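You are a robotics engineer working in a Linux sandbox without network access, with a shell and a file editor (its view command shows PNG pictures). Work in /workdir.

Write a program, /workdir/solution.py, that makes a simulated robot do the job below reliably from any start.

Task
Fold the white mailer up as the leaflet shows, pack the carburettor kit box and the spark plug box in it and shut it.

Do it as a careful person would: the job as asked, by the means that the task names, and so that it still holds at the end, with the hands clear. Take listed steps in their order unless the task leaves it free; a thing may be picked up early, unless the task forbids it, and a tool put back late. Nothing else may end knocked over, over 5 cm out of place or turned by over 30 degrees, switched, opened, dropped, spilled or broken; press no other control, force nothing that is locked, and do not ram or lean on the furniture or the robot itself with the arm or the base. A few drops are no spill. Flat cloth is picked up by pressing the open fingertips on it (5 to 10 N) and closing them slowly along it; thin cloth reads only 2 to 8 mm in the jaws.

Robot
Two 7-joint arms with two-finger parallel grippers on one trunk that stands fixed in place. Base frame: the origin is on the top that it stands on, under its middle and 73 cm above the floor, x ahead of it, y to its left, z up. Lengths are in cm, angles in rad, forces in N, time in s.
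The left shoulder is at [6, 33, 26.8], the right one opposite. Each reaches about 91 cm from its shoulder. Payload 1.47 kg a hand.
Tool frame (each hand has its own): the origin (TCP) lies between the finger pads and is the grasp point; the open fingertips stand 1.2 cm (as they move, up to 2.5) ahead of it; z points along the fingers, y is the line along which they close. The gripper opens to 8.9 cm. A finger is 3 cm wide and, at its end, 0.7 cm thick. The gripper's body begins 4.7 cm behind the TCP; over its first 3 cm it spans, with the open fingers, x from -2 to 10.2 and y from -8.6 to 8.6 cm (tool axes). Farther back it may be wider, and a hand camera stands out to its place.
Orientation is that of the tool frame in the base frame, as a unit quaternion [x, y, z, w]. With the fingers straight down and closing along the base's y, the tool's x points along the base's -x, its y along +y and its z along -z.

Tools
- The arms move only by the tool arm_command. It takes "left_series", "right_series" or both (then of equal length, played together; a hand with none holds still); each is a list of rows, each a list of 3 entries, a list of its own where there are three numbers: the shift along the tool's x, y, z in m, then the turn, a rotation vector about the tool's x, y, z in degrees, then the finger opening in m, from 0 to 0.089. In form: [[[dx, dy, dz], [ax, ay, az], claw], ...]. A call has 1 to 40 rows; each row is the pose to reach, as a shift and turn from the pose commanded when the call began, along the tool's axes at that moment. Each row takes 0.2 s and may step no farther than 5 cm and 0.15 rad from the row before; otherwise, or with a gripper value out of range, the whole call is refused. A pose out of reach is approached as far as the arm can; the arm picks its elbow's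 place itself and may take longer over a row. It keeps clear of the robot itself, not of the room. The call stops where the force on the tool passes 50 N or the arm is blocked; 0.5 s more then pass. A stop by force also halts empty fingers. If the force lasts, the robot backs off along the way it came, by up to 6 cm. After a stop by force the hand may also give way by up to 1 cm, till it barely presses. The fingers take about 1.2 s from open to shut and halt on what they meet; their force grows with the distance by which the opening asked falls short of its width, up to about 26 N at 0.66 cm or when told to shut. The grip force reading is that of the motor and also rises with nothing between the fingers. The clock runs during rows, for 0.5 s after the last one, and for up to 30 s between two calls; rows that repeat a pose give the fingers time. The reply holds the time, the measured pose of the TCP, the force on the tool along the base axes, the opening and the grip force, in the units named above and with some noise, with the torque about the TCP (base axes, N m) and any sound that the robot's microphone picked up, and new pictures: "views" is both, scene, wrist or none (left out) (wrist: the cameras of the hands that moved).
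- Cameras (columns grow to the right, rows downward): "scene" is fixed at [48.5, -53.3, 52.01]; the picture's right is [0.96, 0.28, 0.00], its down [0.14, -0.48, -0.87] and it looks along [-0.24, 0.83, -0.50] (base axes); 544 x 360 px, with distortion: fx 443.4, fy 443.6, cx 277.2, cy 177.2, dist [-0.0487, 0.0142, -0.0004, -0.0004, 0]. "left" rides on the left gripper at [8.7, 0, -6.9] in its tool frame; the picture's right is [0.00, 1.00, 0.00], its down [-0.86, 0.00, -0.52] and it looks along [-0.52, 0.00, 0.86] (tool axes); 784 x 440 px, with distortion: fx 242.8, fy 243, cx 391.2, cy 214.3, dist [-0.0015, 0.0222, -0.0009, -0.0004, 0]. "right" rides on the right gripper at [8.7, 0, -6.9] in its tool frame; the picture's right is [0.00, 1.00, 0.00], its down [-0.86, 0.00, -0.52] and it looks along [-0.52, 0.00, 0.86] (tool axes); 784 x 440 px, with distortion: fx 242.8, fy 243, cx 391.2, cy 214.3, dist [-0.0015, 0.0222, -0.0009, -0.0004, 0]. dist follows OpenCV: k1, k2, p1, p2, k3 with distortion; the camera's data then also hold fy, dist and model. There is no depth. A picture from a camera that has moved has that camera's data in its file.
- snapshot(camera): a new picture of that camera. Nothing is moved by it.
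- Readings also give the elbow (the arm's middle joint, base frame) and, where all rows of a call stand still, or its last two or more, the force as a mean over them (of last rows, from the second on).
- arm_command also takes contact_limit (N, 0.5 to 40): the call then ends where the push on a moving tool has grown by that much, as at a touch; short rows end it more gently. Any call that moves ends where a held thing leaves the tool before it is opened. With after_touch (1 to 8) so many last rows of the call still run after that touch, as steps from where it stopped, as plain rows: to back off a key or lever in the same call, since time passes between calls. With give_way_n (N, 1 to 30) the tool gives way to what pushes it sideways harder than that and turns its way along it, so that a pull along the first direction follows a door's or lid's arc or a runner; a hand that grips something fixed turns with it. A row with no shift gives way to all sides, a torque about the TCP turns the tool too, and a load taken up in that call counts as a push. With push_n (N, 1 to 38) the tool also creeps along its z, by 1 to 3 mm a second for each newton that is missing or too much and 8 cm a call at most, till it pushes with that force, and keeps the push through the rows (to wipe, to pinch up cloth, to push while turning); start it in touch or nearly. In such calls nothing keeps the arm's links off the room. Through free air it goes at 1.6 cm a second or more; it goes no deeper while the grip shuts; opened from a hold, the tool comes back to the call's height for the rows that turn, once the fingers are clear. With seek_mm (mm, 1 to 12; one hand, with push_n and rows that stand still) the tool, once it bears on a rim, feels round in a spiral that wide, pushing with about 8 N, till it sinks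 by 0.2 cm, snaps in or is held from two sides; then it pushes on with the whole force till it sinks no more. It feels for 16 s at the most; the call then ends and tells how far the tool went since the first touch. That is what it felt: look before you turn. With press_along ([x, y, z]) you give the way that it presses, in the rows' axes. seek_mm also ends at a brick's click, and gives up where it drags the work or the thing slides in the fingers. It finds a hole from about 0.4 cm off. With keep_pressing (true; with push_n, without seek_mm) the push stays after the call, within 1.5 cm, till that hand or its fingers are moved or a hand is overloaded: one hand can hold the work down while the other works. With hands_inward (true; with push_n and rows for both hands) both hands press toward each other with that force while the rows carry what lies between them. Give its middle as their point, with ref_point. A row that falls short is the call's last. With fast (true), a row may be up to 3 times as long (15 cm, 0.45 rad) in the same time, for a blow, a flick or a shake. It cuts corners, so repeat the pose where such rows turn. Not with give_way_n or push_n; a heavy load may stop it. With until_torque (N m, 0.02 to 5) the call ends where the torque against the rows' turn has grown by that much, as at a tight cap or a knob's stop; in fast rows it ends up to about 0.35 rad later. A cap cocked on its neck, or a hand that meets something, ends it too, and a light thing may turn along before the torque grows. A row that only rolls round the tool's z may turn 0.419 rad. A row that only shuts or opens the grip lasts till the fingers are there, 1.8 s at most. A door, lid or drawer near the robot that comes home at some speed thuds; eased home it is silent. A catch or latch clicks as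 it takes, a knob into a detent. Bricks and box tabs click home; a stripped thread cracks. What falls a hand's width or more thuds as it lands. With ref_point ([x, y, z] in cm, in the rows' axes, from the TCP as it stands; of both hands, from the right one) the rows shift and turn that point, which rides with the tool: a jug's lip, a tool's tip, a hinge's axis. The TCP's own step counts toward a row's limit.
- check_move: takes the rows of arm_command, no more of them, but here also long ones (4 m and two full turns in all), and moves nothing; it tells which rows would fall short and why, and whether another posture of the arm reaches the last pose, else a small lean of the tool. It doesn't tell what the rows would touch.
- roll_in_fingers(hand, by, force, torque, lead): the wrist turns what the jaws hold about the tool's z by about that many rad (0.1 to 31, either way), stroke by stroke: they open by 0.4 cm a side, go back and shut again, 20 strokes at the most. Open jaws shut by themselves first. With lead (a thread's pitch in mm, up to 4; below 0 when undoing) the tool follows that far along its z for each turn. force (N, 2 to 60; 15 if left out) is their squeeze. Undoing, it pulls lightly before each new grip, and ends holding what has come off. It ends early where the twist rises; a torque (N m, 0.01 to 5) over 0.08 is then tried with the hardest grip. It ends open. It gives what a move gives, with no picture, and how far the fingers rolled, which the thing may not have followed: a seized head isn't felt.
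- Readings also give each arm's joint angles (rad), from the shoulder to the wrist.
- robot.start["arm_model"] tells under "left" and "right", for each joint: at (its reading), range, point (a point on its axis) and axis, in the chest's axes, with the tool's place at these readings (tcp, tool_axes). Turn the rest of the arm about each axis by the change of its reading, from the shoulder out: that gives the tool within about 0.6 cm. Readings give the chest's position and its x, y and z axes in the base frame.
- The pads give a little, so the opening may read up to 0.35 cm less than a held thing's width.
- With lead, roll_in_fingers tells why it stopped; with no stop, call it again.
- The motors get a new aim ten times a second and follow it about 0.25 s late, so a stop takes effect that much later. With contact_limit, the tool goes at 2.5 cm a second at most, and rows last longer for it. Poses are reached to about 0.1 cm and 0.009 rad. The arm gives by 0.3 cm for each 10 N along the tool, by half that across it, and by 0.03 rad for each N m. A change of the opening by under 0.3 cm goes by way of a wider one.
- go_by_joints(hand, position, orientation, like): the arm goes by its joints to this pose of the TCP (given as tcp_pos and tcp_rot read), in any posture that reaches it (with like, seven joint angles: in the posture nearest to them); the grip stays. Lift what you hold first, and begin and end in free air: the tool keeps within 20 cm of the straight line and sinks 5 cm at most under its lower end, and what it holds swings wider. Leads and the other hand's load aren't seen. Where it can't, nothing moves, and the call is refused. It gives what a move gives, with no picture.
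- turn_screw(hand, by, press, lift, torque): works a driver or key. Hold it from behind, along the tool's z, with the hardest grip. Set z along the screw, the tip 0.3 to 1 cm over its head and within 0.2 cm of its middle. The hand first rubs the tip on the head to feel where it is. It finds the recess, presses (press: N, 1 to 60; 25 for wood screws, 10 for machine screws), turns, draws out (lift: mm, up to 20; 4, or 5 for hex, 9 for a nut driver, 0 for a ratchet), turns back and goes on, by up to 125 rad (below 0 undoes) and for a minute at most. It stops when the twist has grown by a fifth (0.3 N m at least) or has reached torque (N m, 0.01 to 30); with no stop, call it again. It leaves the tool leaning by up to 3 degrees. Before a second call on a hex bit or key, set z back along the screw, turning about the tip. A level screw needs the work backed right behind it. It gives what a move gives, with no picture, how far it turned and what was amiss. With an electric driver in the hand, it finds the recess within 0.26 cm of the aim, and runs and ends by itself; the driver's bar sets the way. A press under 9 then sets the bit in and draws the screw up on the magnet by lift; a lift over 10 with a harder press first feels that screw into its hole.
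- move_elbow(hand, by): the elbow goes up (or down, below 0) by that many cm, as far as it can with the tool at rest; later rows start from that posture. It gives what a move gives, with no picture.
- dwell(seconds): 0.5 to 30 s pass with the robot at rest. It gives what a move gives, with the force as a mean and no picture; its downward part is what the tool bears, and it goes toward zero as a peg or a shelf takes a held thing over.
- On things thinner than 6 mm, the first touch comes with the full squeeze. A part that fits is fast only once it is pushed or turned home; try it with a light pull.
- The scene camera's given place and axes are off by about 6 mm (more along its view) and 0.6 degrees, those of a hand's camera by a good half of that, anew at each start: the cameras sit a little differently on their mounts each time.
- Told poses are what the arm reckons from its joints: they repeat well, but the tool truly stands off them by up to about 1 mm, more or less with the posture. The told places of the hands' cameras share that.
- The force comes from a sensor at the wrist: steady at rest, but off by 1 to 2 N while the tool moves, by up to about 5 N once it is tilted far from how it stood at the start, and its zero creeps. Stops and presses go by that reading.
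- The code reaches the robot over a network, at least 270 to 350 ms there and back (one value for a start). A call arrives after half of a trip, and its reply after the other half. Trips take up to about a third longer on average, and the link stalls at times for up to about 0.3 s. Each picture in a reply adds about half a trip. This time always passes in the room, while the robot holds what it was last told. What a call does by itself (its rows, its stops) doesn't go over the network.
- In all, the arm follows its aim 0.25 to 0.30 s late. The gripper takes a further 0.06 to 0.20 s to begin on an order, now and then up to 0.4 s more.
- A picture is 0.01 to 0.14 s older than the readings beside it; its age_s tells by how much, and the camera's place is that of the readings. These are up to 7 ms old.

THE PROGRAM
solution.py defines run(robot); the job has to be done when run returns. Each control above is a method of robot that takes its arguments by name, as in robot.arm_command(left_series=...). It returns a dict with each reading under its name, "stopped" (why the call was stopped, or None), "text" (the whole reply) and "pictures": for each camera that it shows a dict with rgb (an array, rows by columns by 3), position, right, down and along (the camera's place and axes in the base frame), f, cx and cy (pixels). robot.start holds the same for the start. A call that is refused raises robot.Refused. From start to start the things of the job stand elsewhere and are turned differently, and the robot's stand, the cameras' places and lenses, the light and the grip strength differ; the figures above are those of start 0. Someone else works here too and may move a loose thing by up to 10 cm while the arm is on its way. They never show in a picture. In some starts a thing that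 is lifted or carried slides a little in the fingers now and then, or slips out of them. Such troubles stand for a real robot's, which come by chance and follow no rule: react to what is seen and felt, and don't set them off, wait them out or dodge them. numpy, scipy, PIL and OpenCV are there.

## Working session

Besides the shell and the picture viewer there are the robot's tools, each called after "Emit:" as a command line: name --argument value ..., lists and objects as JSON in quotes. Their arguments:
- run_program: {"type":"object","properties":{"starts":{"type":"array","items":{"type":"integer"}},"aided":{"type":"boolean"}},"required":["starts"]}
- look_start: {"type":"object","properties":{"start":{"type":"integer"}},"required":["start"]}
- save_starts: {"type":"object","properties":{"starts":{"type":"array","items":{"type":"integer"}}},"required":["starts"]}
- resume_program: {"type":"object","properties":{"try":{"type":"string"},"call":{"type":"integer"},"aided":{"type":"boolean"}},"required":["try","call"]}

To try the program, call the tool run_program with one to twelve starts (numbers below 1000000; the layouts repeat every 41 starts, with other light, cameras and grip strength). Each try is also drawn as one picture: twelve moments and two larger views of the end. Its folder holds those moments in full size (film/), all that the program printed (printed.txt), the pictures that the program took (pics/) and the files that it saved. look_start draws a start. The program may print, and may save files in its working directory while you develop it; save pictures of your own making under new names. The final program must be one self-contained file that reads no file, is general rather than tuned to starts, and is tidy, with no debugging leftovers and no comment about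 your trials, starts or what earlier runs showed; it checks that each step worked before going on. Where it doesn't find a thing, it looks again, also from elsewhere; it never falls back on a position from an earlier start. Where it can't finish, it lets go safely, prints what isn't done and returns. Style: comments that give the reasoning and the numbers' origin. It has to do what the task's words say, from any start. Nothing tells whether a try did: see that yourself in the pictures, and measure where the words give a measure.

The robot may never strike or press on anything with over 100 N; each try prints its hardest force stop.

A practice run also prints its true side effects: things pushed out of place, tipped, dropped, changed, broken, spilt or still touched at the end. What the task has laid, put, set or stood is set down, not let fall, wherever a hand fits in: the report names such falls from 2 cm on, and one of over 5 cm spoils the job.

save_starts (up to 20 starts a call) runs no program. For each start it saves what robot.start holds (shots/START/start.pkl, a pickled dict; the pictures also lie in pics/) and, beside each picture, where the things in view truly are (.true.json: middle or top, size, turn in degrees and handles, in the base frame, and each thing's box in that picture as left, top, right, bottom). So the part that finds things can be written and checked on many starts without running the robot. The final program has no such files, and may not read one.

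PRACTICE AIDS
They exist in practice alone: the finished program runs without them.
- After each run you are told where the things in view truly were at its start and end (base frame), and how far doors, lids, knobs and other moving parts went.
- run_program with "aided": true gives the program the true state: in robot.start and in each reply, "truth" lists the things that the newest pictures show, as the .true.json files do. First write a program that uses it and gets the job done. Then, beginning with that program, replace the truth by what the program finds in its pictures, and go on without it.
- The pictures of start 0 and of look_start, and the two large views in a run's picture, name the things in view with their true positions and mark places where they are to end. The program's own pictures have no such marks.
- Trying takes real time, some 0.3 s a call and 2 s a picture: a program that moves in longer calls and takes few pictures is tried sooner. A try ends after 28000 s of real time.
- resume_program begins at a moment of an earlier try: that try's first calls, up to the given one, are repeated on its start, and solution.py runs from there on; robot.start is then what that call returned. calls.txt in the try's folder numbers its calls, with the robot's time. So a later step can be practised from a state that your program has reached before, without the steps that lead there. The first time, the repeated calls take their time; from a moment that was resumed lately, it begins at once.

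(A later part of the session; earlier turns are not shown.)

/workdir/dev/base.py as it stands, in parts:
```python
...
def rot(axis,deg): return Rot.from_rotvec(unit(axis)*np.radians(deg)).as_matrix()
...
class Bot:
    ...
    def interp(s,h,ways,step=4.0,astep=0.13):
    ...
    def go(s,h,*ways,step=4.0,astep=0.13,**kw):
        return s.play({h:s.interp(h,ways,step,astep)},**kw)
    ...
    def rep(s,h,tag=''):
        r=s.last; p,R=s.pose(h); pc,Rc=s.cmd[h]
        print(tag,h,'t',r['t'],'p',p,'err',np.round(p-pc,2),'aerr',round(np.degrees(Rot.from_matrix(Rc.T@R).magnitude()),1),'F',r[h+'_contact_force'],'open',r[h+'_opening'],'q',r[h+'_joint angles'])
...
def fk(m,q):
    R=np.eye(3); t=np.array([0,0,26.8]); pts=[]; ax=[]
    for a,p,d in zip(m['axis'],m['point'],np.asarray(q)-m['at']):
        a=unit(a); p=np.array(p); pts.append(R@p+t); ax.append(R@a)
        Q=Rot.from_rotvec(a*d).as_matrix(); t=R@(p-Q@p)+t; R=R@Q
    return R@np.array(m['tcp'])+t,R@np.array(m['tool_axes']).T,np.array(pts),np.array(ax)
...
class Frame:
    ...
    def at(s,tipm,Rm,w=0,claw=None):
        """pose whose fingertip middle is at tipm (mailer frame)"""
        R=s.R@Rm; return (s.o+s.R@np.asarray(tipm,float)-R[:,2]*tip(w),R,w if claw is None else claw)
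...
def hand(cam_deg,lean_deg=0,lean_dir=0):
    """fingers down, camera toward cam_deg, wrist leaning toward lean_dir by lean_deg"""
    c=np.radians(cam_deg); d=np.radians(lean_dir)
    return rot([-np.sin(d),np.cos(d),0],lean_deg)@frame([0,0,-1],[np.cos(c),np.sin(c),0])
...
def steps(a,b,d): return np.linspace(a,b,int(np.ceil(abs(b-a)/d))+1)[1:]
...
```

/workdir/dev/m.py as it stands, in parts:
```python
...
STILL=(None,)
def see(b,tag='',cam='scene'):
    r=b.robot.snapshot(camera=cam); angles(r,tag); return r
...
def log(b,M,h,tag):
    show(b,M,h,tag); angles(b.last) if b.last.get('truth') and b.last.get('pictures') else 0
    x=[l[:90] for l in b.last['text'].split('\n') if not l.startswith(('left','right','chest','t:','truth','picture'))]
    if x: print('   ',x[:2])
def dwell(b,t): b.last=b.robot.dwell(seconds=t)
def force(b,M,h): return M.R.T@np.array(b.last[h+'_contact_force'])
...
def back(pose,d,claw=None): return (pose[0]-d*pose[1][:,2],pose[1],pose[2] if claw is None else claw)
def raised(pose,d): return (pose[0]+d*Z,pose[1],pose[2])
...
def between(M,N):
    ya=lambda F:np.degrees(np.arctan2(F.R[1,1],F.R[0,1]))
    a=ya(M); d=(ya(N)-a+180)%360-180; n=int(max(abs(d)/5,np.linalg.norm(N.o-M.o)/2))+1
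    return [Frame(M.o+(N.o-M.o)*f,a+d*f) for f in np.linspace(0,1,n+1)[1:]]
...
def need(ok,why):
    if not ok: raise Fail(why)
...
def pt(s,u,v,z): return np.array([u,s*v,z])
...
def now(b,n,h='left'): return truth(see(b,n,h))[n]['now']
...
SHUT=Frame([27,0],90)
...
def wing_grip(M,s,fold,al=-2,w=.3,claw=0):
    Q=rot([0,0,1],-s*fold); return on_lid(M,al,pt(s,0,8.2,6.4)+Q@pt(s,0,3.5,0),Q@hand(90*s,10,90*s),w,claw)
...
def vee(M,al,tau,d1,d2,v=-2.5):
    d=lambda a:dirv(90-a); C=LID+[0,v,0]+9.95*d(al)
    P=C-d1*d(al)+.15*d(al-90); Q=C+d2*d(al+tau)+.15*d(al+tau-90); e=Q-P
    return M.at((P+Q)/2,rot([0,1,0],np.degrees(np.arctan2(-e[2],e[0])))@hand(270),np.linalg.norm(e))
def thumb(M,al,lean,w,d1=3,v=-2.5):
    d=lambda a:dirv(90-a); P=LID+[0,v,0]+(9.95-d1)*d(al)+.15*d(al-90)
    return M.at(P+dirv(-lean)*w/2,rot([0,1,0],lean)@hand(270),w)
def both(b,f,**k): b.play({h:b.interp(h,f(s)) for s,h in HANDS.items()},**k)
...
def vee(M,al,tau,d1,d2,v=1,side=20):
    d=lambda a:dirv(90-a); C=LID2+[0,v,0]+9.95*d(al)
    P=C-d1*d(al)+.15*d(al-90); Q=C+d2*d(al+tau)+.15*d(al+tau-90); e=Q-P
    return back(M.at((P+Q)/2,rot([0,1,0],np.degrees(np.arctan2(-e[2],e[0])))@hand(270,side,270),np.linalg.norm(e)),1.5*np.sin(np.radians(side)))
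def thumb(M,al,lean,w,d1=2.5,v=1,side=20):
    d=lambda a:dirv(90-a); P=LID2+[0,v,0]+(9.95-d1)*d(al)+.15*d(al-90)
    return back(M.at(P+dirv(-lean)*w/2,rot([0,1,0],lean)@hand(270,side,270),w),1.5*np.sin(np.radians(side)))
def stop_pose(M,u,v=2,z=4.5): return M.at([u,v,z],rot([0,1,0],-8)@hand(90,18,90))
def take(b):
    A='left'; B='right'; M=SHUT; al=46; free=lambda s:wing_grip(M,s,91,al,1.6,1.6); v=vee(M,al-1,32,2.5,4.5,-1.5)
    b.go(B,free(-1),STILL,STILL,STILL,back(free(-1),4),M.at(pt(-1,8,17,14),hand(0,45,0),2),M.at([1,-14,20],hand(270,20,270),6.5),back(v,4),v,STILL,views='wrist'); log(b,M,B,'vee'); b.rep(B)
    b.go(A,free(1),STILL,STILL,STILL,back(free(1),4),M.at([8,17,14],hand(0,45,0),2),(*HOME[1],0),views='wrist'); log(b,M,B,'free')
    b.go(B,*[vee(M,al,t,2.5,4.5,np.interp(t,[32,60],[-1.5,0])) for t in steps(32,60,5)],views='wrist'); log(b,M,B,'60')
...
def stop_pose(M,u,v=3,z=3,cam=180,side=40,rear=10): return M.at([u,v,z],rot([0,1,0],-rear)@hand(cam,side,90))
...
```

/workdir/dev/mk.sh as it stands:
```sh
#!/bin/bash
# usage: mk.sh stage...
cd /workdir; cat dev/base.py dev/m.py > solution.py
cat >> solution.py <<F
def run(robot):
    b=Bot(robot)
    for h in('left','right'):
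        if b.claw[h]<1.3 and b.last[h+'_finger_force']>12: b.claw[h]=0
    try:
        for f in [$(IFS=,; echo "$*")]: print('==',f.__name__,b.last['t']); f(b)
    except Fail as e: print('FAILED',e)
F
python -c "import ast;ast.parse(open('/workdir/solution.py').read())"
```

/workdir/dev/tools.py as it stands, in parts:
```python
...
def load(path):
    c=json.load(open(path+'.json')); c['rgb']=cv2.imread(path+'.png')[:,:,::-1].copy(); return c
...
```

Emit:
resume_program --try "052_start31" --call 119 --aided true

```text
start 31: the program ran to its end; ended at 366 s after 40 calls; force stops 0; side effects: mailer flap is still touched; picture: runs/053_start31/film.png
truly, at the start (base frame, cm): white mailer middle [23.3, 5.2, 0.2], turned 119.0 degrees; carburettor kit box middle [17.3, 37.9, 0.9], turned -52.0 degrees; white mailer inside top [23.0, 5.0, 0.3], turned 119.0 degrees; spark plug box middle [25.9, -34.3, 1.1], turned -84.0 degrees; white mailer left front ear middle [35.9, -0.7, 0.2], turned to -0.0 degrees (shut 90.0, open 0.0); white mailer left inner wall middle [32.8, -11.7, 0.2], turned to -0.0 degrees (shut 90.0, open 0.0); white mailer left wall top middle [31.1, -8.8, 0.2], turned to -0.0 degrees (shut 90.0, open 0.0); blue t-shirt middle [-3.3, 65.3, 4.8], its own corners (two of the hem, then the upper outer ends) [[-12.7, 64.4, 0.8], [-2.2, 67.2, 0.6], [-11.3, 52.4, 1.6], [-10.2, 71.2, 0.5]], the middle of its top edge [7.7, 62.0, 0.9], 12% lying open; white mailer left outer wall middle [29.4, -5.7, 0.2], turned to -0.0 degrees (shut 90.0, open 0.0); washing basket middle [-2.5, 63.0, 4.3], turned 90.0 degrees; white mailer front wall middle [30.5, 9.2, 0.2], turned to 0.0 degrees (shut 90.0, open 0.0); white mailer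 left back ear middle [21.7, -8.6, 0.2], turned to 0.0 degrees (shut 90.0, open 0.0); white mailer back wall middle [16.1, 1.1, 0.2], turned to -0.0 degrees (shut 90.0, open 0.0); white mailer left lid wing middle [14.1, -12.0, 0.2], turned to 0.0 degrees (shut 90.0, open 0.0); white mailer right front ear middle [24.9, 19.0, 0.2], turned to -0.0 degrees (shut 90.0, open 0.0)
truly, at the end (base frame, cm): white mailer middle [27.3, 0.9, 0.2], turned 92.0 degrees; carburettor kit box middle [17.3, 37.9, 0.9], turned -52.0 degrees; white mailer inside top [26.9, 0.9, 0.3], turned 92.0 degrees; spark plug box middle [25.9, -34.3, 1.1], turned -84.0 degrees; white mailer tuck flap middle [32.0, 1.1, 12.5], turned to 64.2 degrees (shut 90.0, open 0.0); white mailer lid middle [25.8, 0.8, 10.0], turned to 44.0 degrees (shut 90.0, open 0.0); white mailer left lid wing middle [27.8, -7.4, 8.3], turned to 88.0 degrees (shut 90.0, open 0.0); white mailer left wall top middle [27.7, -8.1, 6.4], turned to 92.6 degrees (shut 90.0, open 0.0); white mailer front wall middle [32.8, 1.1, 3.3], turned to 84.1 degrees (shut 90.0, open 0.0); white mailer right lid wing middle [27.1, 9.2, 8.3], turned to 88.0 degrees (shut 90.0, open 0.0); white mailer left front ear middle [30.9, -8.0, 3.4], turned to 89.4 degrees (shut 90.0, open 0.0); white mailer left inner wall middle [27.7, -7.8, 3.4], turned to 86.8 degrees (shut 90.0, open 0.0); white mailer left outer wall middle [27.7, -8.5, 3.3], turned to 89.5 degrees (shut 90.0, open 0.0); white mailer back wall middle [22.2, 0.7, 3.3], turned to 91.2 degrees (shut 90.0, open 0.0); white mailer right wall top middle [27.0, 9.9, 6.5], turned to 90.8 degrees (shut 90.0, open 0.0); white mailer right inner wall middle [27.0, 9.5, 3.4], turned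 to 88.5 degrees (shut 90.0, open 0.0)
truly, parts that move: white mailer left front ear turns from 90 (shut) to 0 (open) degrees: -0 at the start, -0 to 89.4 on the way, 89.4 at the end; white mailer left inner wall turns from 90 (shut) to 0 (open) degrees: -0 at the start, -0 to 86.8 on the way, 86.8 at the end; white mailer left wall top turns from 90 (shut) to 0 (open) degrees: -0 at the start, -0 to 92.7 on the way, 92.6 at the end; white mailer left outer wall turns from 90 (shut) to 0 (open) degrees: -0 at the start, -0 to 89.6 on the way, 89.5 at the end; white mailer front wall turns from 90 (shut) to 0 (open) degrees: 0 at the start, 0 to 84.2 on the way, 84.1 at the end; white mailer left back ear turns from 90 (shut) to 0 (open) degrees: 0 at the start, 0 to 0 on the way, 0 at the end; white mailer back wall turns from 90 (shut) to 0 (open) degrees: -0 at the start, -0 to 91.2 on the way, 91.2 at the end; white mailer left lid wing turns from 90 (shut) to 0 (open) degrees: 0 at the start, 0 to 92.1 on the way, 88 at the end
fall short: row 1, 2, 3 (row 1: the arm would meet the robot's body; short by 8.2 cm and 0.716 rad; another posture of the arm reaches the last pose)
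135 35 20 4 left hand would fall short: row 1, 2, 3 (row 1: the arm would meet the robot's body; short by 8.2 cm and 0.716 rad; another posture of the arm reaches the last pose)
135 55 0 0 left hand would fall short: row 1, 2, 3 (row 1: joint 2, 4 at its end (1 is at the shoulder); short by 2.7 cm and 0.244 rad; another posture of the arm reaches the last pose)
135 55 0 4 left hand would fall short: row 1, 2, 3 (row 1: joint 2, 4 at its end (1 is at the shoulder); short by 2.7 cm and 0.244 rad; another posture of the arm reaches the last pose)
0 25 5 0 left hand would fall short: row 1, 2 (row 1: joint 2, 4 at its end (1 is at the shoulder); short by 4.0 cm and 0.07 rad; another posture of the arm reaches the last pose)
0 25 5 4 left hand would fall short: row 1, 2 (row 1: joint 2, 4 at its end (1 is at the shoulder); short by 4.0 cm and 0.07 rad; another posture of the arm reaches the last pose)
0 35 5 0 left hand would fall short: row 1, 2, 3 (row 1: joint 2, 4 at its end (1 is at the shoulder); short by 6.6 cm and 0.157 rad; another posture of the arm reaches the last pose)
0 35 5 4 left hand would fall short: row 1, 2, 3 (row 1: joint 2, 4 at its end (1 is at the shoulder); short by 6.6 cm and 0.157 rad; another posture of the arm reaches the last pose)
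0 45 5 0 left hand would fall short: row 1, 2, 3 (row 1: joint 2, 4 at its end (1 is at the shoulder); short by 7.6 cm and 0.244 rad; another posture of the arm reaches the last pose)
0 45 5 4 left hand would fall short: row 1, 2, 3 (row 1: joint 2, 4 at its end (1 is at the shoulder); short by 7.6 cm and 0.244 rad; another posture of the arm reaches the last pose)
0 35 20 0 left hand would fall short: row 1, 2, 3 (row 1: the arm would meet the robot's body; short by 11.2 cm and 0.297 rad; another posture of the arm reaches the last pose)
0 35 20 4 left hand would fall short: row 1, 2, 3 (row 1: the arm would meet the robot's body; short by 11.2 cm and 0.297 rad; another posture of the arm reaches the last pose)
0 55 0 0 left hand would fall short: row 1, 2, 3 (row 1: the arm would meet the robot's body; short by 8.6 cm and 0.332 rad; another posture of the arm reaches the last pose)
0 55 0 4 left hand would fall short: row 1, 2, 3 (row 1: the arm would meet the robot's body; short by 8.6 cm and 0.332 rad; another posture of the arm reaches the last pose)
```

```bash
cd /workdir && head -21 runs/053_start31/printed.txt | cut -c1-170; python - <<'F'
import pickle,numpy as np,sys
exec(open('dev/base.py').read())
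S=pickle.load(open('shots/31/start.pkl','rb')); m=S['arm_model']['left']
print(m['range']); 
p,R,pts,ax=fk(m,m['at']); print(np.round(pts,1)); print(p); print(np.round(R.T@(pts[5]-p),2),np.round(R.T@(pts[6]-p),2))
for q4 in(2.4,2.6,2.7,2.8,2.9,3.0,3.09,3.16):
    q=np.array(m['at']); q[3]=q4; p,R,pts,ax=fk(m,q); print(q4,round(np.linalg.norm(pts[5]-pts[1]),1))
F
```

```text
== probe 352.2
180 25 5 0 left hand would fall short: row 1, 2, 3 (row 1: the arm would meet the robot's body; short by 4.6 cm and 0.559 rad; another posture of the arm reaches the last
180 25 5 4 left hand would fall short: row 1, 2, 3 (row 1: the arm would meet the robot's body; short by 4.6 cm and 0.559 rad; another posture of the arm reaches the last
180 35 5 0 left hand would fall short: row 1, 2, 3 (row 1: the arm would meet the robot's body; short by 4.9 cm and 0.593 rad; another posture of the arm reaches the last
180 35 5 4 left hand would fall short: row 1, 2, 3 (row 1: the arm would meet the robot's body; short by 4.9 cm and 0.593 rad; another posture of the arm reaches the last
180 45 5 0 left hand would fall short: row 1, 2, 3 (row 1: the arm would meet the robot's body; short by 5.0 cm and 0.593 rad; another posture of the arm reaches the last
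180 45 5 4 left hand would fall short: row 1, 2, 3 (row 1: the arm would meet the robot's body; short by 5.0 cm and 0.593 rad; another posture of the arm reaches the last
180 35 20 0 left hand would fall short: row 1, 2, 3 (row 1: joint 2, 4 at its end (1 is at the shoulder); short by 7.2 cm and 0.82 rad; another posture of the arm reaches
180 35 20 4 left hand would fall short: row 1, 2, 3 (row 1: joint 2, 4 at its end (1 is at the shoulder); short by 7.2 cm and 0.82 rad; another posture of the arm reaches
180 55 0 0 left hand would fall short: row 1, 2, 3 (row 1: the arm would meet the robot's body; short by 17.4 cm and 2.112 rad; another posture of the arm reaches the las
180 55 0 4 left hand would fall short: row 1, 2, 3 (row 1: the arm would meet the robot's body; short by 17.4 cm and 2.112 rad; another posture of the arm reaches the las
90 25 5 0 left hand would fall short: row 1, 2 (row 1: joint 2, 4 at its end (1 is at the shoulder); short by 3.2 cm and 0.192 rad; another posture of the arm reaches the
90 25 5 4 left hand would fall short: row 1, 2, 3 (row 1: joint 2, 4 at its end (1 is at the shoulder); short by 3.2 cm and 0.192 rad; another posture of the arm reaches 
90 35 5 0 left hand would fall short: row 1, 2, 3 (row 1: joint 2, 4 at its end (1 is at the shoulder); short by 4.8 cm and 0.314 rad; another posture of the arm reaches 
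90 35 5 4 left hand would fall short: row 1, 2, 3 (row 1: joint 2, 4 at its end (1 is at the shoulder); short by 4.8 cm and 0.314 rad; another posture of the arm reaches 
90 45 5 0 left hand would fall short: row 1, 2, 3 (row 1: joint 2, 4 at its end (1 is at the shoulder); short by 5.1 cm and 0.332 rad; another posture of the arm reaches 
90 45 5 4 left hand would fall short: row 1, 2, 3 (row 1: joint 2, 4 at its end (1 is at the shoulder); short by 5.1 cm and 0.332 rad; another posture of the arm reaches 
90 35 20 0 left hand would fall short: row 1, 2, 3 (row 1: the arm would meet the robot's body; short by 9.2 cm and 0.559 rad; another posture of the arm reaches the last
90 35 20 4 left hand would fall short: row 1, 2, 3 (row 1: the arm would meet the robot's body; short by 9.2 cm and 0.559 rad; another posture of the arm reaches the last
90 55 0 0 left hand would fall short: row 1, 2, 3 (row 1: the arm would meet the robot's body; short by 5.0 cm and 0.349 rad; another posture of the arm reaches the last 
90 55 0 4 left hand would fall short: row 1, 2, 3 (row 1: the arm would meet the robot's body; short by 5.0 cm and 0.349 rad; another posture of the arm reaches the last 
[[-3.05433, 3.05433], [-2.02458, 2.05949], [-3.05433, 3.05433], [-0.05236, 3.15905], [-3.05433, 3.05433], [-1.65806, 3.10669], [-3.05433, 3.05433]]
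[[ 6.  33.  26.8]
 [ 6.  33.  26.8]
 [ 3.1 26.7 55.3]
 [ 4.9 31.4 56.5]
 [17.2 63.5 48.9]
 [17.2 63.5 48.9]
 [19.9 70.6 39.2]]
[19.9  70.57 24.24]
[  2.74  -7.09 -24.68] [ -0.     0.   -14.98]
2.4 35.3
2.6 29.8
2.7 26.9
2.8 24.0
2.9 21.1
3.0 18.1
3.09 15.4
3.16 13.4
```

```bash
cd /workdir && python - <<'F'
s=open('dev/m.py').read()
i=s.index('def take(b):')
s=s[:i]+'''def stop_pose(M,u,v=1,z=4.5): return M.at([u,v,z],rot([0,1,0],-8)@hand(75,14,90))
SHUT2=Frame([27,-5],90)
def take(b):
    A='left'; B='right'; M=SHUT2; al=46; free=lambda s:wing_grip(M,s,91,al,1.6,1.6); v=vee(M,al-1,32,2.5,4.5,-1.5)
    both(b,lambda s:[wing_grip(F,s,92,al) for F in between(SHUT,M)],views='wrist'); log(b,M,B,'carried')
    b.go(B,free(-1),STILL,STILL,STILL,back(free(-1),4),M.at(pt(-1,8,15,14),hand(0,45,0),2),M.at([4,-10,20],hand(300,20,330),6.5),back(v,4),v,STILL,views='wrist'); log(b,M,B,'vee'); b.rep(B)
    b.go(A,free(1),STILL,STILL,STILL,back(free(1),4),M.at([8,17,14],hand(0,45,0),2),M.at([-3,17,14],hand(50,5,45),0),stop_pose(M,-9,9,11),stop_pose(M,-8),stop_pose(M,-6.5),STILL,views='both'); log(b,M,A,'backstop'); b.rep(A); b.rep(B)
def shut(b):
    A='left'; B='right'; M=SHUT2; al=46; V=lambda a,t,d2=4.5:vee(M,a,t,2.5,d2,np.interp(t,[32,60],[-1.5,0]))
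    b.go(B,*[V(al,t) for t in steps(32,90,5)],views='wrist'); log(b,M,B,'90'); log(b,M,A,'')
    b.go(B,*[V(al+1,t) for t in steps(90,114,5)],views='wrist'); log(b,M,B,'squeezed'); log(b,M,A,'')
    need(now(b,'tuck flap',B)>95,'tuck')
    b.go(B,*[V(a,np.interp(a,[58,68],[114,106]),np.interp(a,[52,68],[4.5,2.6])) for a in steps(al+1,68,3)],views='wrist'); log(b,M,B,'entered')
    need(now(b,'tuck flap',B)>90,'tuck')
    T=lambda a,w=7:thumb(M,a,35,w,v=0)
    b.go(B,T(69,6),STILL,*[T(a) for a in steps(69,85,4)],views='wrist'); log(b,M,B,'down')
    for a in(90,93,96):
        b.go(B,T(a),STILL,STILL,views='wrist'); log(b,M,B,a)
        if force(b,M,B)[2]>8: break
    b.go(B,raised(T(90),8),views='both'); log(b,M,B,'off'); b.go(A,stop_pose(M,-8),stop_pose(M,-9,9,11)); dwell(b,10); see(b,'later',B)
'''
open('dev/m.py','w').write(s)
F
dev/mk.sh take shut
```

```text
(no output)
```

Emit:
resume_program --try "051_start31" --call 116 --aided true

```text
start 31: the program ran to its end; ended at 388 s after 16 calls; force stops 0; side effects: none; picture: runs/054_start31/film.png
truly, at the start (base frame, cm): white mailer middle [23.3, 5.2, 0.2], turned 119.0 degrees; carburettor kit box middle [17.3, 37.9, 0.9], turned -52.0 degrees; white mailer inside top [23.0, 5.0, 0.3], turned 119.0 degrees; spark plug box middle [25.9, -34.3, 1.1], turned -84.0 degrees; white mailer left front ear middle [35.9, -0.7, 0.2], turned to -0.0 degrees (shut 90.0, open 0.0); white mailer left inner wall middle [32.8, -11.7, 0.2], turned to -0.0 degrees (shut 90.0, open 0.0); white mailer left wall top middle [31.1, -8.8, 0.2], turned to -0.0 degrees (shut 90.0, open 0.0); blue t-shirt middle [-3.3, 65.3, 4.8], its own corners (two of the hem, then the upper outer ends)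 [[-12.7, 64.4, 0.8], [-2.2, 67.2, 0.6], [-11.3, 52.4, 1.6], [-10.2, 71.2, 0.5]], the middle of its top edge [7.7, 62.0, 0.9], 12% lying open; white mailer left outer wall middle [29.4, -5.7, 0.2], turned to -0.0 degrees (shut 90.0, open 0.0); washing basket middle [-2.5, 63.0, 4.3], turned 90.0 degrees; white mailer front wall middle [30.5, 9.2, 0.2], turned to 0.0 degrees (shut 90.0, open 0.0); white mailer left back ear middle [21.7, -8.6, 0.2], turned to 0.0 degrees (shut 90.0, open 0.0); white mailer back wall middle [16.1, 1.1, 0.2], turned to -0.0 degrees (shut 90.0, open 0.0); white mailer left lid wing middle [14.1, -12.0, 0.2], turned to 0.0 degrees (shut 90.0, open 0.0); white mailer right front ear middle [24.9, 19.0, 0.2], turned to -0.0 degrees (shut 90.0, open 0.0)
truly, at the end (base frame, cm): white mailer middle [27.0, -4.3, 0.2], turned 91.0 degrees; carburettor kit box middle [17.3, 37.9, 0.9], turned -52.0 degrees; spark plug box middle [25.9, -34.3, 1.1], turned -84.0 degrees; white mailer lid middle [27.0, -4.3, 6.2], turned to 91.4 degrees (shut 90.0, open 0.0); white mailer front wall middle [32.5, -4.2, 3.3], turned to 83.9 degrees (shut 90.0, open 0.0); white mailer tuck flap middle [31.9, -4.2, 3.2], turned to 88.0 degrees (shut 90.0, open 0.0); white mailer right wall top middle [26.9, 4.7, 6.5], turned to 90.5 degrees (shut 90.0, open 0.0); white mailer right back ear middle [24.1, 4.7, 3.1], turned to 89.5 degrees (shut 90.0, open 0.0); white mailer left wall top middle [27.2, -13.3, 6.4], turned to 91.7 degrees (shut 90.0, open 0.0); white mailer right lid wing middle [26.8, 3.9, 3.9], turned to 89.0 degrees (shut 90.0, open 0.0); white mailer right inner wall middle [26.9, 4.4, 3.4], turned to 88.9 degrees (shut 90.0, open 0.0); white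 mailer right outer wall middle [26.9, 5.1, 3.3], turned to 89.6 degrees (shut 90.0, open 0.0); white mailer left front ear middle [30.4, -13.3, 3.4], turned to 89.4 degrees (shut 90.0, open 0.0); white mailer back wall middle [22.0, -4.4, 3.3], turned to 91.2 degrees (shut 90.0, open 0.0); white mailer left lid wing middle [27.0, -12.5, 3.9], turned to 89.0 degrees (shut 90.0, open 0.0); white mailer left inner wall middle [27.2, -12.9, 3.4], turned to 87.7 degrees (shut 90.0, open 0.0)
truly, parts that move: white mailer left front ear turns from 90 (shut) to 0 (open) degrees: -0 at the start, -0 to 89.4 on the way, 89.4 at the end; white mailer left inner wall turns from 90 (shut) to 0 (open) degrees: -0 at the start, -0 to 87.7 on the way, 87.7 at the end; white mailer left wall top turns from 90 (shut) to 0 (open) degrees: -0 at the start, -0 to 92.7 on the way, 91.7 at the end; white mailer left outer wall turns from 90 (shut) to 0 (open) degrees: -0 at the start, -0 to 89.6 on the way, 89.6 at the end; white mailer front wall turns from 90 (shut) to 0 (open) degrees: 0 at the start, 0 to 84.2 on the way, 83.9 at the end; white mailer left back ear turns from 90 (shut) to 0 (open) degrees: 0 at the start, 0 to 0 on the way, 0 at the end; white mailer back wall turns from 90 (shut) to 0 (open) degrees: -0 at the start, -0 to 91.2 on the way, 91.2 at the end; white mailer left lid wing turns from 90 (shut) to 0 (open) degrees: 0 at the start, 0 to 92.1 on the way, 89 at the end
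3 
 | fw=84 llw=92 lid=44 rlw=92 tf=29 | [26.6, -4.9, 0.2] 90.0 tilt 0
vee right t 348.4 tip [ 2.82 -1.72 13.66] F [-1.6 -1.6  4.9] w 6.92 
 | bw=91 fw=84 llw=88 lid=44 rlw=92 tf=30 | [26.6, -5.0, 0.2] 90.0 tilt 0
 right t 348.4 p [29.06 -7.35 15.24] err [-0.18 -0.03 -0.05] aerr 1.4 F [-1.6, -1.6, 4.9] open 6.92 q [0.358, -0.723, 0.806, 2.988, 1.035, 0.298, 1.714]
backstop left t 355.6 tip [-6.44  0.94  4.19] F [-0.4 -0.2 -0.2] w 0.0 
 | bw=91 fw=84 llw=88 lid=38 rlw=88 tf=48 | [27.9, -5.0, 0.2] 92.0 tilt 0
 left t 355.6 p [20.2  -3.48  6.51] err [ 0.03 -0.07 -0.32] aerr 0.8 F [-0.4, -0.2, -0.2] open 0.0 q [-0.211, -0.674, 1.604, 2.641, 1.307, 0.562, 1.614]
 right t 355.6 p [29.1  -7.33 15.09] err [-0.14 -0.01 -0.2 ] aerr 1.3 F [0.4, 0.6, 1.4] open 6.84 q [0.353, -0.712, 0.812, 2.986, 1.035, 0.293, 1.716]
== shut 355.6
90 right t 359.2 tip [ 2.89 -0.25 11.32] F [1.2 1.5 2.1] w 5.36 
 | bw=91 fw=84 llw=88 lid=47 rlw=88 tf=89 | [27.0, -4.0, 0.2] 92.0 tilt 0
 left t 359.2 tip [-6.52  0.93  4.19] F [-3.   0.5  0.3] w 0.0 
 | bw=91 fw=84 llw=88 lid=47 rlw=88 tf=89 | [27.0, -4.0, 0.2] 92.0 tilt 0
squeezed right t 361.8 tip [ 2.36 -0.26 10.52] F [0.4 0.3 0.8] w 4.48 
 | bw=91 fw=84 llw=88 lid=46 rlw=88 tf=114 | [27.0, -4.1, 0.2] 91.0 tilt 0
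 left t 361.8 tip [-6.5   0.94  4.21] F [-2.3  0.2  0.3] w 0.0 
 | bw=91 fw=84 llw=88 lid=46 rlw=88 tf=114 | [27.0, -4.1, 0.2] 91.0 tilt 0
tuck flap | bw=91 fw=84 llw=88 lid=46 rlw=88 tf=114 | [27.0, -4.1, 0.2] 91.0 tilt 0
entered right t 364.8 tip [ 3.4  -0.18  8.83] F [-0.8  2.6  3. ] w 3.5 
 | bw=91 fw=84 llw=88 lid=66 rlw=88 tf=107 | [27.0, -4.1, 0.2] 91.0 tilt 0
tuck flap | bw=91 fw=84 llw=88 lid=66 rlw=88 tf=107 | [27.0, -4.1, 0.2] 91.0 tilt 0
down right t 368.1 tip [ 5.46 -0.25  5.48] F [-1.5  1.7 -0.7] w 6.95 
 | bw=91 fw=84 llw=89 lid=87 rlw=89 tf=91 | [27.0, -4.3, 0.2] 91.0 tilt 0
90 right t 369.8 tip [ 5.52 -0.23  4.9 ] F [-2.5  1.5  2.4] w 6.99 
 | bw=91 fw=84 llw=89 lid=89 rlw=89 tf=90 | [27.0, -4.3, 0.2] 91.0 tilt 0
93 right t 371.4 tip [ 5.53 -0.22  4.58] F [-2.4  1.6  4.3] w 7.03 
 | bw=91 fw=84 llw=89 lid=91 rlw=89 tf=88 | [27.0, -4.3, 0.2] 91.0 tilt 0
96 right t 373.0 tip [ 5.59 -0.21  4.52] F [-3.3  1.  11. ] w 7.18 
 | bw=91 fw=84 llw=89 lid=92 rlw=89 tf=88 | [27.0, -4.3, 0.2] 91.0 tilt 0
off right t 374.7 tip [ 5.42 -0.23 12.88] F [-1.7  1.9 -1. ] w 6.95 
 | bw=91 fw=84 llw=89 lid=91 rlw=89 tf=88 | [27.0, -4.3, 0.2] 91.0 tilt 0
later | bw=91 fw=84 llw=89 lid=91 rlw=89 tf=88 | [27.0, -4.3, 0.2] 91.0 tilt 0
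```

```bash
cd /workdir && grep -n -i "click\|heard\|sound" runs/054_start31/printed.txt; cat runs/054_start31/calls.txt | tail -17; cp dev/m.py dev/m_054.py
```

```text
116 338.2 s arm_command
117 340.1 s arm_command
118 348.4 s arm_command
119 355.6 s arm_command
120 359.2 s arm_command
121 361.8 s arm_command
122 362.4 s snapshot
123 364.8 s arm_command
124 365.3 s snapshot
125 368.1 s arm_command
126 369.8 s arm_command
127 371.4 s arm_command
128 373.0 s arm_command
129 374.7 s arm_command
130 376.7 s arm_command
131 387.5 s dwell
132 387.9 s snapshot
```

View /workdir/runs/054_start31/film.png

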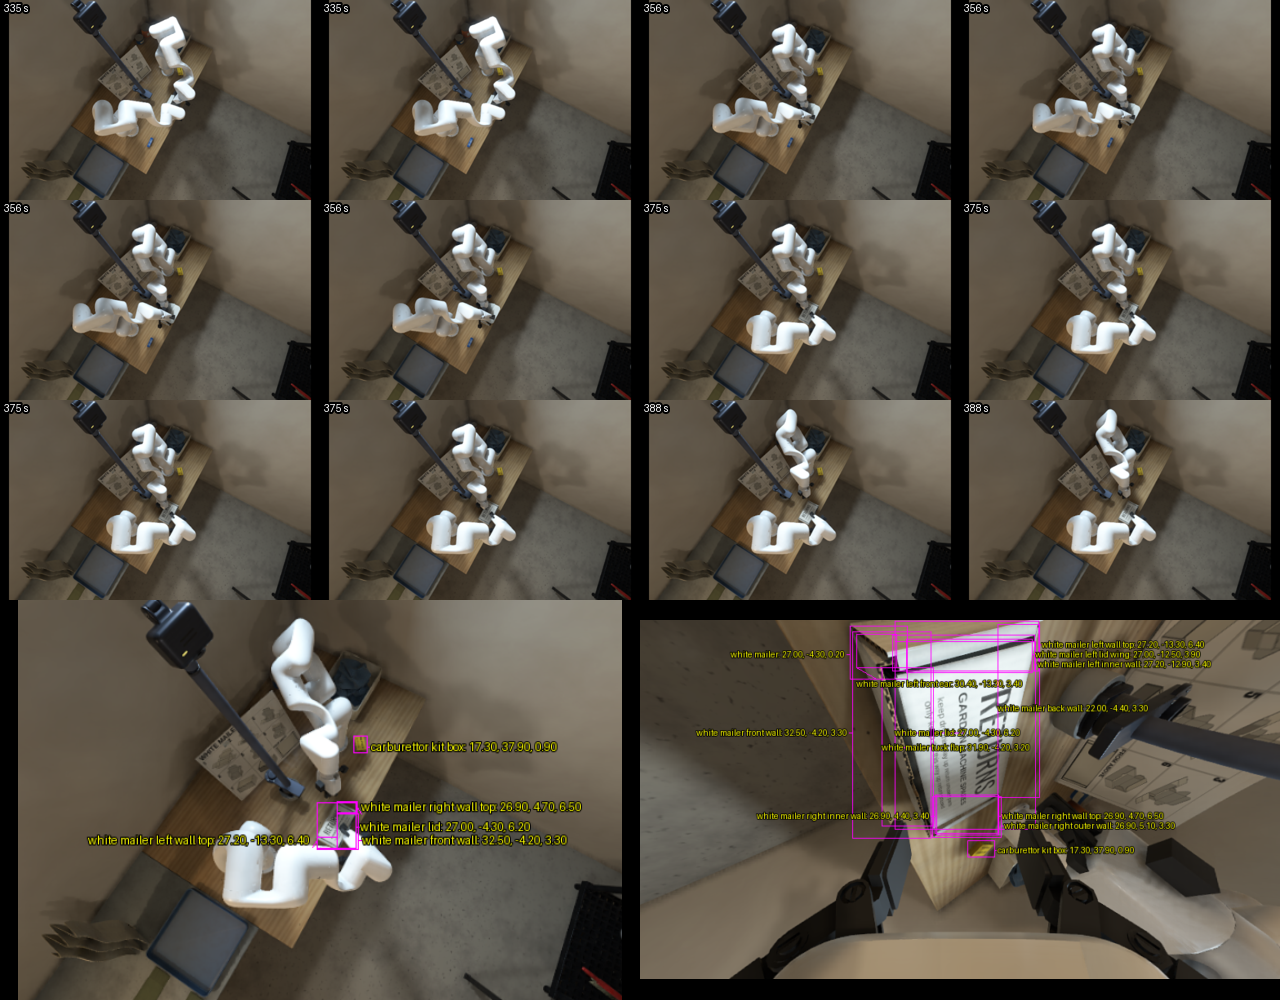

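```bash
cd /workdir && cat dev/geo.py dev/tools.py && ls shots/31 shots/31/pics && python - <<'F'
import json,glob
for n in range(41):
    T={}
    for f in glob.glob(f'shots/{n}/pics/*.true.json'):
        for t in json.load(open(f))['things']: T[t['name']]=t
    g=lambda k:(T[k].get('centre') or T[k].get('middle'))[:2]+[T[k].get('yaw')] if k in T else None
    print(n,g('white mailer'),g('carburettor kit box'),g('spark plug box'),[(k,[round(x) for x in g(k)[:2]]) for k in T if not k.startswith(('white m','carb','spark'))])
F
```

```text
# offline clearance checker
from base import *
AM=pickle.load(open('/workdir/shots/0/start.pkl','rb'))['arm_model']
def boxpts(lo,hi,s=0.8):
    g=[np.linspace(l,h,max(2,int((h-l)/s)+1)) for l,h in zip(lo,hi)]
    P=np.stack(np.meshgrid(*g,indexing='ij'),-1).reshape(-1,3)
    return P[((P==np.array(lo))|(P==np.array(hi))).any(1)]
def parts(w):
    t=tip(w); B=[];C=[]
    for s in(1,-1):
        y=sorted([s*w/2,s*(w/2+.65)]); B.append(('finger',[-1.5,y[0],t-4],[1.5,y[1],t]))
        y=sorted([s*w/2,s*(w/2+1.25)]); B.append(('finger',[-.8,y[0],t-5],[.8,y[1],t-1]))
        K=[0,s*(4.6+3.4*w/8.9),-4.3-2.4*(w/8.9)**2]
        C.append(('link',[0,s*(w/2+1),t-4.5],K,.7)); C.append(('link',K,[0,s*4,-8.5],.7))
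        for x in(-.7,.7): C.append(('link',[x,s*(w/2+.9),t-4.7],[x,s*2,-7],.65))
    B+=[('body',[-2.8,-5.1,-9],[2.8,5.1,-4.6]),('body',[-3.6,-4.8,-15],[3.6,4.8,-9]),('block',[-5.7,-1.7,-11.8],[-3,1.7,-8])]
    C+=[('cam',[9.1,0,-8.1],[9.1,0,-8.1],2.0),('cam',[9.1,0,-8.1],[3.5,0,-12],.7),('wrist',[0,0,-17],[0,0,-27],3.9)]
    return B,C
def segd(P,a,b):
    a=np.array(a,float);b=np.array(b,float);d=b-a;t=np.clip((P-a)@d/max(d@d,1e-9),0,1);return np.linalg.norm(P-a-t[:,None]*d,axis=1)
class Arm:
    def __init__(s,h,pose,q0=None):
        s.h=h; s.p,s.R,s.w=pose; s.q=ik(AM[h],h,s.p,s.R,q0)
        p,R,pts,ax=fk(AM[h],s.q); s.err=np.linalg.norm(p-s.p)+10*Rot.from_matrix(R.T@s.R).magnitude()
        rg=np.array(AM[h]['range']); s.lim=np.minimum(s.q-rg[:,0],rg[:,1]-s.q)
        s.B,C=parts(s.w); s.C=[(n,s.p+s.R@a,s.p+s.R@b,r) for n,a,b,r in C]
        s.C+=[('wrist',pts[4],s.p-s.R[:,2]*24,5.0),('fore',pts[3],pts[4],6.0),('upper',pts[1],pts[2],6.5),('upper',pts[2],pts[3],6.5)]
        s.col=(pts[0]*[1,1,0],pts[0])
    def dist(s,P,skip=()):
        L=(P-s.p)@s.R; out=[]
        for n,lo,hi in s.B:
            d=np.maximum(np.array(lo)-L,L-np.array(hi)); out.append(((np.linalg.norm(np.maximum(d,0),axis=1)+np.minimum(d.max(1),0)),n))
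        for n,a,b,r in s.C: out.append((segd(P,a,b)-r,n))
        return [(d,n) for d,n in out if n not in skip]
    def balls(s,skip=()):
        P=[];r=[];N=[]
        for n,lo,hi in s.B:
            if n in skip: continue
            x=s.p+boxpts(lo,hi)@s.R.T; P.append(x); r.append(np.zeros(len(x))); N+=[n]*len(x)
        for n,a,b,rr in s.C:
            if n in skip: continue
            x=np.linspace(a,b,12); P.append(x); r.append(np.full(12,rr)); N+=[n]*12
        return np.vstack(P),np.concatenate(r),N
    def near(s,P,r,N,skip=()):
        d,n,i=min(((d-r).min(),n,(d-r).argmin()) for d,n in s.dist(P,skip)); return round(float(d),1),n+'/'+N[i]
def fixed():
    P=[np.linspace([0,0,0],[0,0,100],80),np.linspace([0,0,0],[0,0,4],3),np.linspace([-7,0,11],[5,0,11],8),np.linspace([6,33,0],[6,33,27],15),np.linspace([6,-33,0],[6,-33,27],15)]
    r=[1.5,4.5,2.6,6.3,6.3]; N=['pole','pole','bracket','Lbase','Rbase']
    yy,ss=np.meshgrid(np.arange(-18,45,3.),np.linspace(0,1,14)); P.append(np.stack([41+ss.ravel()*13,yy.ravel(),ss.ravel()*27],1)); r.append(0); N.append('leaflet')
    return np.vstack(P),np.concatenate([np.full(len(p),x) for p,x in zip(P,r)]),sum([[n]*len(p) for p,n in zip(P,N)],[])
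FIX=fixed()
def polypts(poly,s=0.5):
    poly=np.array(poly,np.float32); lo=poly.min(0); hi=poly.max(0)
    G=[(x,y) for x in np.arange(lo[0],hi[0],s*2) for y in np.arange(lo[1],hi[1],s*2) if cv2.pointPolygonTest(poly,(float(x),float(y)),False)>=0]
    E=[np.linspace(a,b,int(np.linalg.norm(b-a)/s)+2) for a,b in zip(poly,np.roll(poly,1,0))]
    P=np.vstack([np.array(G).reshape(-1,2)]+E); return np.c_[P,np.full(len(P),.15)]
def rect(u0,u1,v0,v1): return [(u0,v0),(u1,v0),(u1,v1),(u0,v1)]
PAN={'base':(None,None,None,rect(-5.15,5.15,-9.3,9.3)),'fw':('base',(5.15,0),(0,-1),rect(5.15,11.45,-8.95,8.95)),'bw':('base',(-5.15,0),(0,1),rect(-11.45,-5.15,-8.95,8.95)),
 'lid':('bw',(-11.45,0),(0,1),rect(-21.4,-11.45,-8.2,8.2)),'tf':('lid',(-21.4,0),(0,1),rect(-27.1,-21.4,-7.7,7.7))}
for s,n in((1,'r'),(-1,'l')):
    PAN[n+'fe']=('fw',(0,8.95*s),(s,0),[(5.4,8.95*s),(5.4,13.6*s),(9.7,13.6*s),(11.2,11.2*s),(11.3,8.95*s)])
    PAN[n+'be']=('bw',(0,8.95*s),(s,0),[(-5.4,8.95*s),(-5.4,13.6*s),(-9.7,13.6*s),(-11.2,11.2*s),(-11.3,8.95*s)])
    PAN[n+'lw']=('lid',(0,8.2*s),(s,0),[(-11.8,8.2*s),(-12.2,10*s),(-13.6,11.9*s),(-16,13.4*s),(-19,13.4*s),(-20.8,8.2*s)])
    PAN[n+'ow']=('base',(0,9.3*s),(s,0),rect(-5.3,5.3,9.3*s,15.6*s)); PAN[n+'wt']=(n+'ow',(0,15.6*s),(s,0),rect(-4.9,4.9,15.6*s,16.25*s)); PAN[n+'iw']=(n+'wt',(0,16.25*s),(s,0),rect(-4.7,4.7,16.25*s,22.5*s))
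PP={k:polypts(v[3]) for k,v in PAN.items()}
def fold(name,P,A):
    while PAN[name][0]:
        par,piv,ax,_=PAN[name]; c=np.array([*piv,.15]); P=(P-c)@rot([*ax,0],A.get(name,0)).T+c; name=par
    return P
def card(M,A,skip=()):
    ks=[k for k in PAN if k not in skip]; P=[fold(k,PP[k],A) for k in ks]
    return M.o+np.vstack(P)@M.R.T,np.full(sum(map(len,P)),.15),sum([[k]*len(p) for k,p in zip(ks,P)],[])
def check(tag,M,A,left=None,right=None,prev={}):
    arms=[Arm(h,p) for h,p in(('left',left),('right',right)) if p is not None]; out=tag
    for a in arms:
        P,r,N=a.balls(('finger',)); 
        own=[i for i,n in enumerate(FIX[2]) if n==a.h[0].upper()+'base']; oth=[i for i in range(len(FIX[2])) if i not in own]
        sub=lambda I:(FIX[0][I],FIX[1][I],[FIX[2][i] for i in I])
        f=min(a.near(*sub(oth)),a.near(*sub(own),skip=('upper','fore')))
        out+=f"\n   {a.h[0]} q={np.round(a.q,1).tolist()} lim{a.lim.argmin()+1}={a.lim.min():.2f}{' ERR%.1f'%a.err if a.err>.3 else ''} fix={f} card={a.near(*card(M,A),skip=('finger',))} floor={(P[:,2]-r).min():.1f}"
    if len(arms)==2: out+=f" arms={arms[0].near(*arms[1].balls())}"
    print(out)
import numpy as np, cv2, json, sys
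def load(path):
    c=json.load(open(path+'.json')); c['rgb']=cv2.imread(path+'.png')[:,:,::-1].copy(); return c
def project(c,P):
    P=np.asarray(P,float); d=P-np.array(c['position'])
    z=d@np.array(c['along']); x=d@np.array(c['right'])/z; y=d@np.array(c['down'])/z
    k1,k2,p1,p2,k3=c['dist']; r2=x*x+y*y; f=1+k1*r2+k2*r2*r2+k3*r2**3
    xd=x*f+2*p1*x*y+p2*(r2+2*x*x); yd=y*f+p1*(r2+2*y*y)+2*p2*x*y
    return np.stack([c['f']*xd+c['cx'],c['fy']*yd+c['cy']],-1)
def ortho(c,o,yaw,ur,vr,res,z=0.3):
    a=np.radians(yaw); U=np.array([np.sin(a),-np.cos(a),0]); V=np.array([np.cos(a),np.sin(a),0])
    uu,vv=np.meshgrid(np.arange(*ur,res),np.arange(*vr,res),indexing='ij')
    P=np.array([o[0],o[1],z])+uu[...,None]*U+vv[...,None]*V
    m=project(c,P).astype('float32')
    return cv2.remap(c['rgb'],m[...,0],m[...,1],cv2.INTER_CUBIC)
shots/31:
pics
start.pkl

shots/31/pics:
000_left.json
000_left.png
000_left.true.json
000_right.json
000_right.png
000_right.true.json
000_scene.json
000_scene.png
000_scene.true.json
0 [24.9, 16.9, 79.0] [7.7, 47.9, -175.0] [32.9, -6.4, -177.0] [('blue t-shirt', [2, 80]), ('washing basket', [2, 78])]
1 [26.4, 7.4, 118.0] [23.2, 38.8, -95.0] [24.5, -28.0, 97.0] []
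2 [26.8, 2.5, 100.0] [21.4, 33.0, -119.0] [29.9, -39.1, 143.0] []
3 [20.8, 11.8, 103.0] [29.2, 39.2, -174.0] [18.9, -26.7, 57.0] [('blue t-shirt', [2, 60]), ('washing basket', [2, 58]), ('hand cleaner tin', [-31, 56])]
4 [28.1, 12.8, 70.0] [25.9, 45.0, 24.0] [19.9, -16.5, 101.0] [('blue t-shirt', [2, 65]), ('washing basket', [2, 63])]
5 [27.7, 17.8, 76.0] [29.2, 47.1, 120.0] [15.5, -20.2, 139.0] [('blue t-shirt', [2, 70]), ('washing basket', [2, 68])]
6 [15.7, -2.4, 89.0] [17.2, 30.4, -77.0] [22.5, -37.8, 66.0] []
7 [21.2, 17.7, 113.0] [6.0, 47.3, 47.0] [27.4, -18.7, 45.0] [('blue t-shirt', [2, 80]), ('washing basket', [2, 78])]
8 [22.2, 23.9, 71.0] [15.0, 54.4, -94.0] [26.9, -7.5, 40.0] [('blue t-shirt', [2, 80]), ('washing basket', [2, 78]), ('hand cleaner tin', [-31, 76])]
9 [25.4, 5.2, 100.0] [25.2, 39.4, 109.0] [7.0, -17.6, 77.0] []
10 [14.8, -1.2, -80.0] [21.2, -31.5, 37.0] [23.3, 43.3, 4.0] [('leaflet', [52, 5]), ('grease tin', [67, -39])]
11 [21.6, 22.6, 117.0] [14.1, 57.1, -40.0] [15.2, -14.6, -175.0] [('blue t-shirt', [2, 80]), ('washing basket', [2, 78])]
12 [25.7, 4.9, 93.0] [25.3, 32.6, -18.0] [17.1, -28.6, -62.0] []
13 [30.9, 1.8, 87.0] [17.1, 23.5, 7.0] [11.0, -16.7, 167.0] []
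14 [28.6, 19.9, 74.0] [4.6, 50.0, -151.0] [18.5, -9.6, 7.0] [('blue t-shirt', [2, 80]), ('washing basket', [2, 78])]
15 [30.8, 9.9, 103.0] [22.7, 38.0, -117.0] [20.2, -34.0, 32.0] []
16 [14.6, 13.4, 119.0] [22.3, 45.8, -9.0] [22.4, -25.6, -13.0] [('blue t-shirt', [-3, 65]), ('washing basket', [-2, 63])]
17 [26.6, -1.1, 62.0] [31.4, 37.6, -19.0] [32.5, -24.4, 121.0] []
18 [25.1, 11.5, 105.0] [23.4, 39.9, 114.0] None [('blue t-shirt', [-3, 65]), ('washing basket', [-2, 63])]
19 [20.1, 5.8, 69.0] [18.9, 30.2, 46.0] [21.3, -26.2, 42.0] []
20 [21.0, 15.8, 100.0] [31.6, 56.8, -19.0] [6.4, -18.6, -138.0] []
21 [21.6, 7.7, 111.0] [22.8, 40.3, -17.0] [12.3, -21.6, 116.0] [('blue t-shirt', [-3, 65]), ('washing basket', [-2, 63])]
22 [22.2, 12.2, 86.0] [14.5, 49.8, 30.0] None [('blue t-shirt', [-3, 75]), ('washing basket', [-2, 73])]
23 [9.6, 15.1, -82.0] [26.8, -1.5, 13.0] [6.2, 65.6, 146.0] [('leaflet', [52, 22]), ('grease tin', [67, -19]), ('blue tray', [30, 104])]
24 [23.2, 19.5, 55.0] [24.8, 44.7, -118.0] [9.5, -20.4, -119.0] [('blue t-shirt', [2, 70]), ('washing basket', [2, 68])]
25 [22.6, 16.9, 121.0] [17.9, 48.4, -163.0] [22.9, -9.1, 17.0] [('blue t-shirt', [-3, 75]), ('washing basket', [-2, 73])]
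26 [26.2, 21.4, 64.0] [15.9, 46.2, 65.0] [17.4, -20.9, -52.0] [('blue t-shirt', [2, 70]), ('washing basket', [2, 68])]
27 [25.7, 6.8, 129.0] [19.9, 34.6, -5.0] [16.3, -26.8, -57.0] []
28 [20.3, 9.1, 122.0] [23.8, 29.7, -94.0] [19.9, -21.5, 35.0] []
29 [19.4, -3.2, 91.0] [29.0, 36.7, -117.0] [34.1, -21.1, 41.0] []
30 [20.0, 26.6, 103.0] [3.9, 53.9, -136.0] [17.7, -14.6, -13.0] [('blue t-shirt', [-8, 80]), ('washing basket', [-8, 78])]
31 [23.3, 5.2, 119.0] [17.3, 37.9, -52.0] [25.9, -34.3, -84.0] [('blue t-shirt', [-3, 65]), ('washing basket', [-2, 63])]
32 [22.5, 28.1, 71.0] [21.1, 54.7, 125.0] [15.1, -0.8, 100.0] [('blue t-shirt', [2, 80]), ('washing basket', [2, 78])]
33 [21.5, 17.9, 82.0] [19.5, 53.9, -68.0] [20.3, -18.7, 175.0] [('blue t-shirt', [-3, 70]), ('washing basket', [-2, 68])]
34 [20.3, 24.3, 104.0] [21.0, 59.3, 94.0] [11.8, -10.2, 79.0] [('blue t-shirt', [-3, 75]), ('washing basket', [-2, 73])]
35 [15.6, 7.8, 62.0] [18.0, 49.0, -85.0] [18.8, -28.4, 137.0] [('blue t-shirt', [-3, 65]), ('washing basket', [-2, 63])]
36 [29.7, 3.6, 105.0] [13.6, 23.1, 115.0] [16.3, -26.2, -64.0] []
37 [22.7, 13.4, 82.0] [28.5, 46.0, 134.0] [12.2, -19.3, 24.0] [('blue t-shirt', [-3, 75]), ('washing basket', [-2, 73])]
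38 [15.4, 14.7, -61.0] [12.8, -7.5, 166.0] [13.7, 61.0, -87.0] [('leaflet', [52, 16]), ('grease tin', [67, -19])]
39 [20.9, 6.9, 88.0] [35.2, 35.0, 178.0] [26.0, -21.6, 90.0] []
40 [20.3, 5.5, 62.0] [18.9, 32.7, 99.0] [18.1, -20.9, -115.0] [('blue t-shirt', [2, 70]), ('washing basket', [2, 68])]
```

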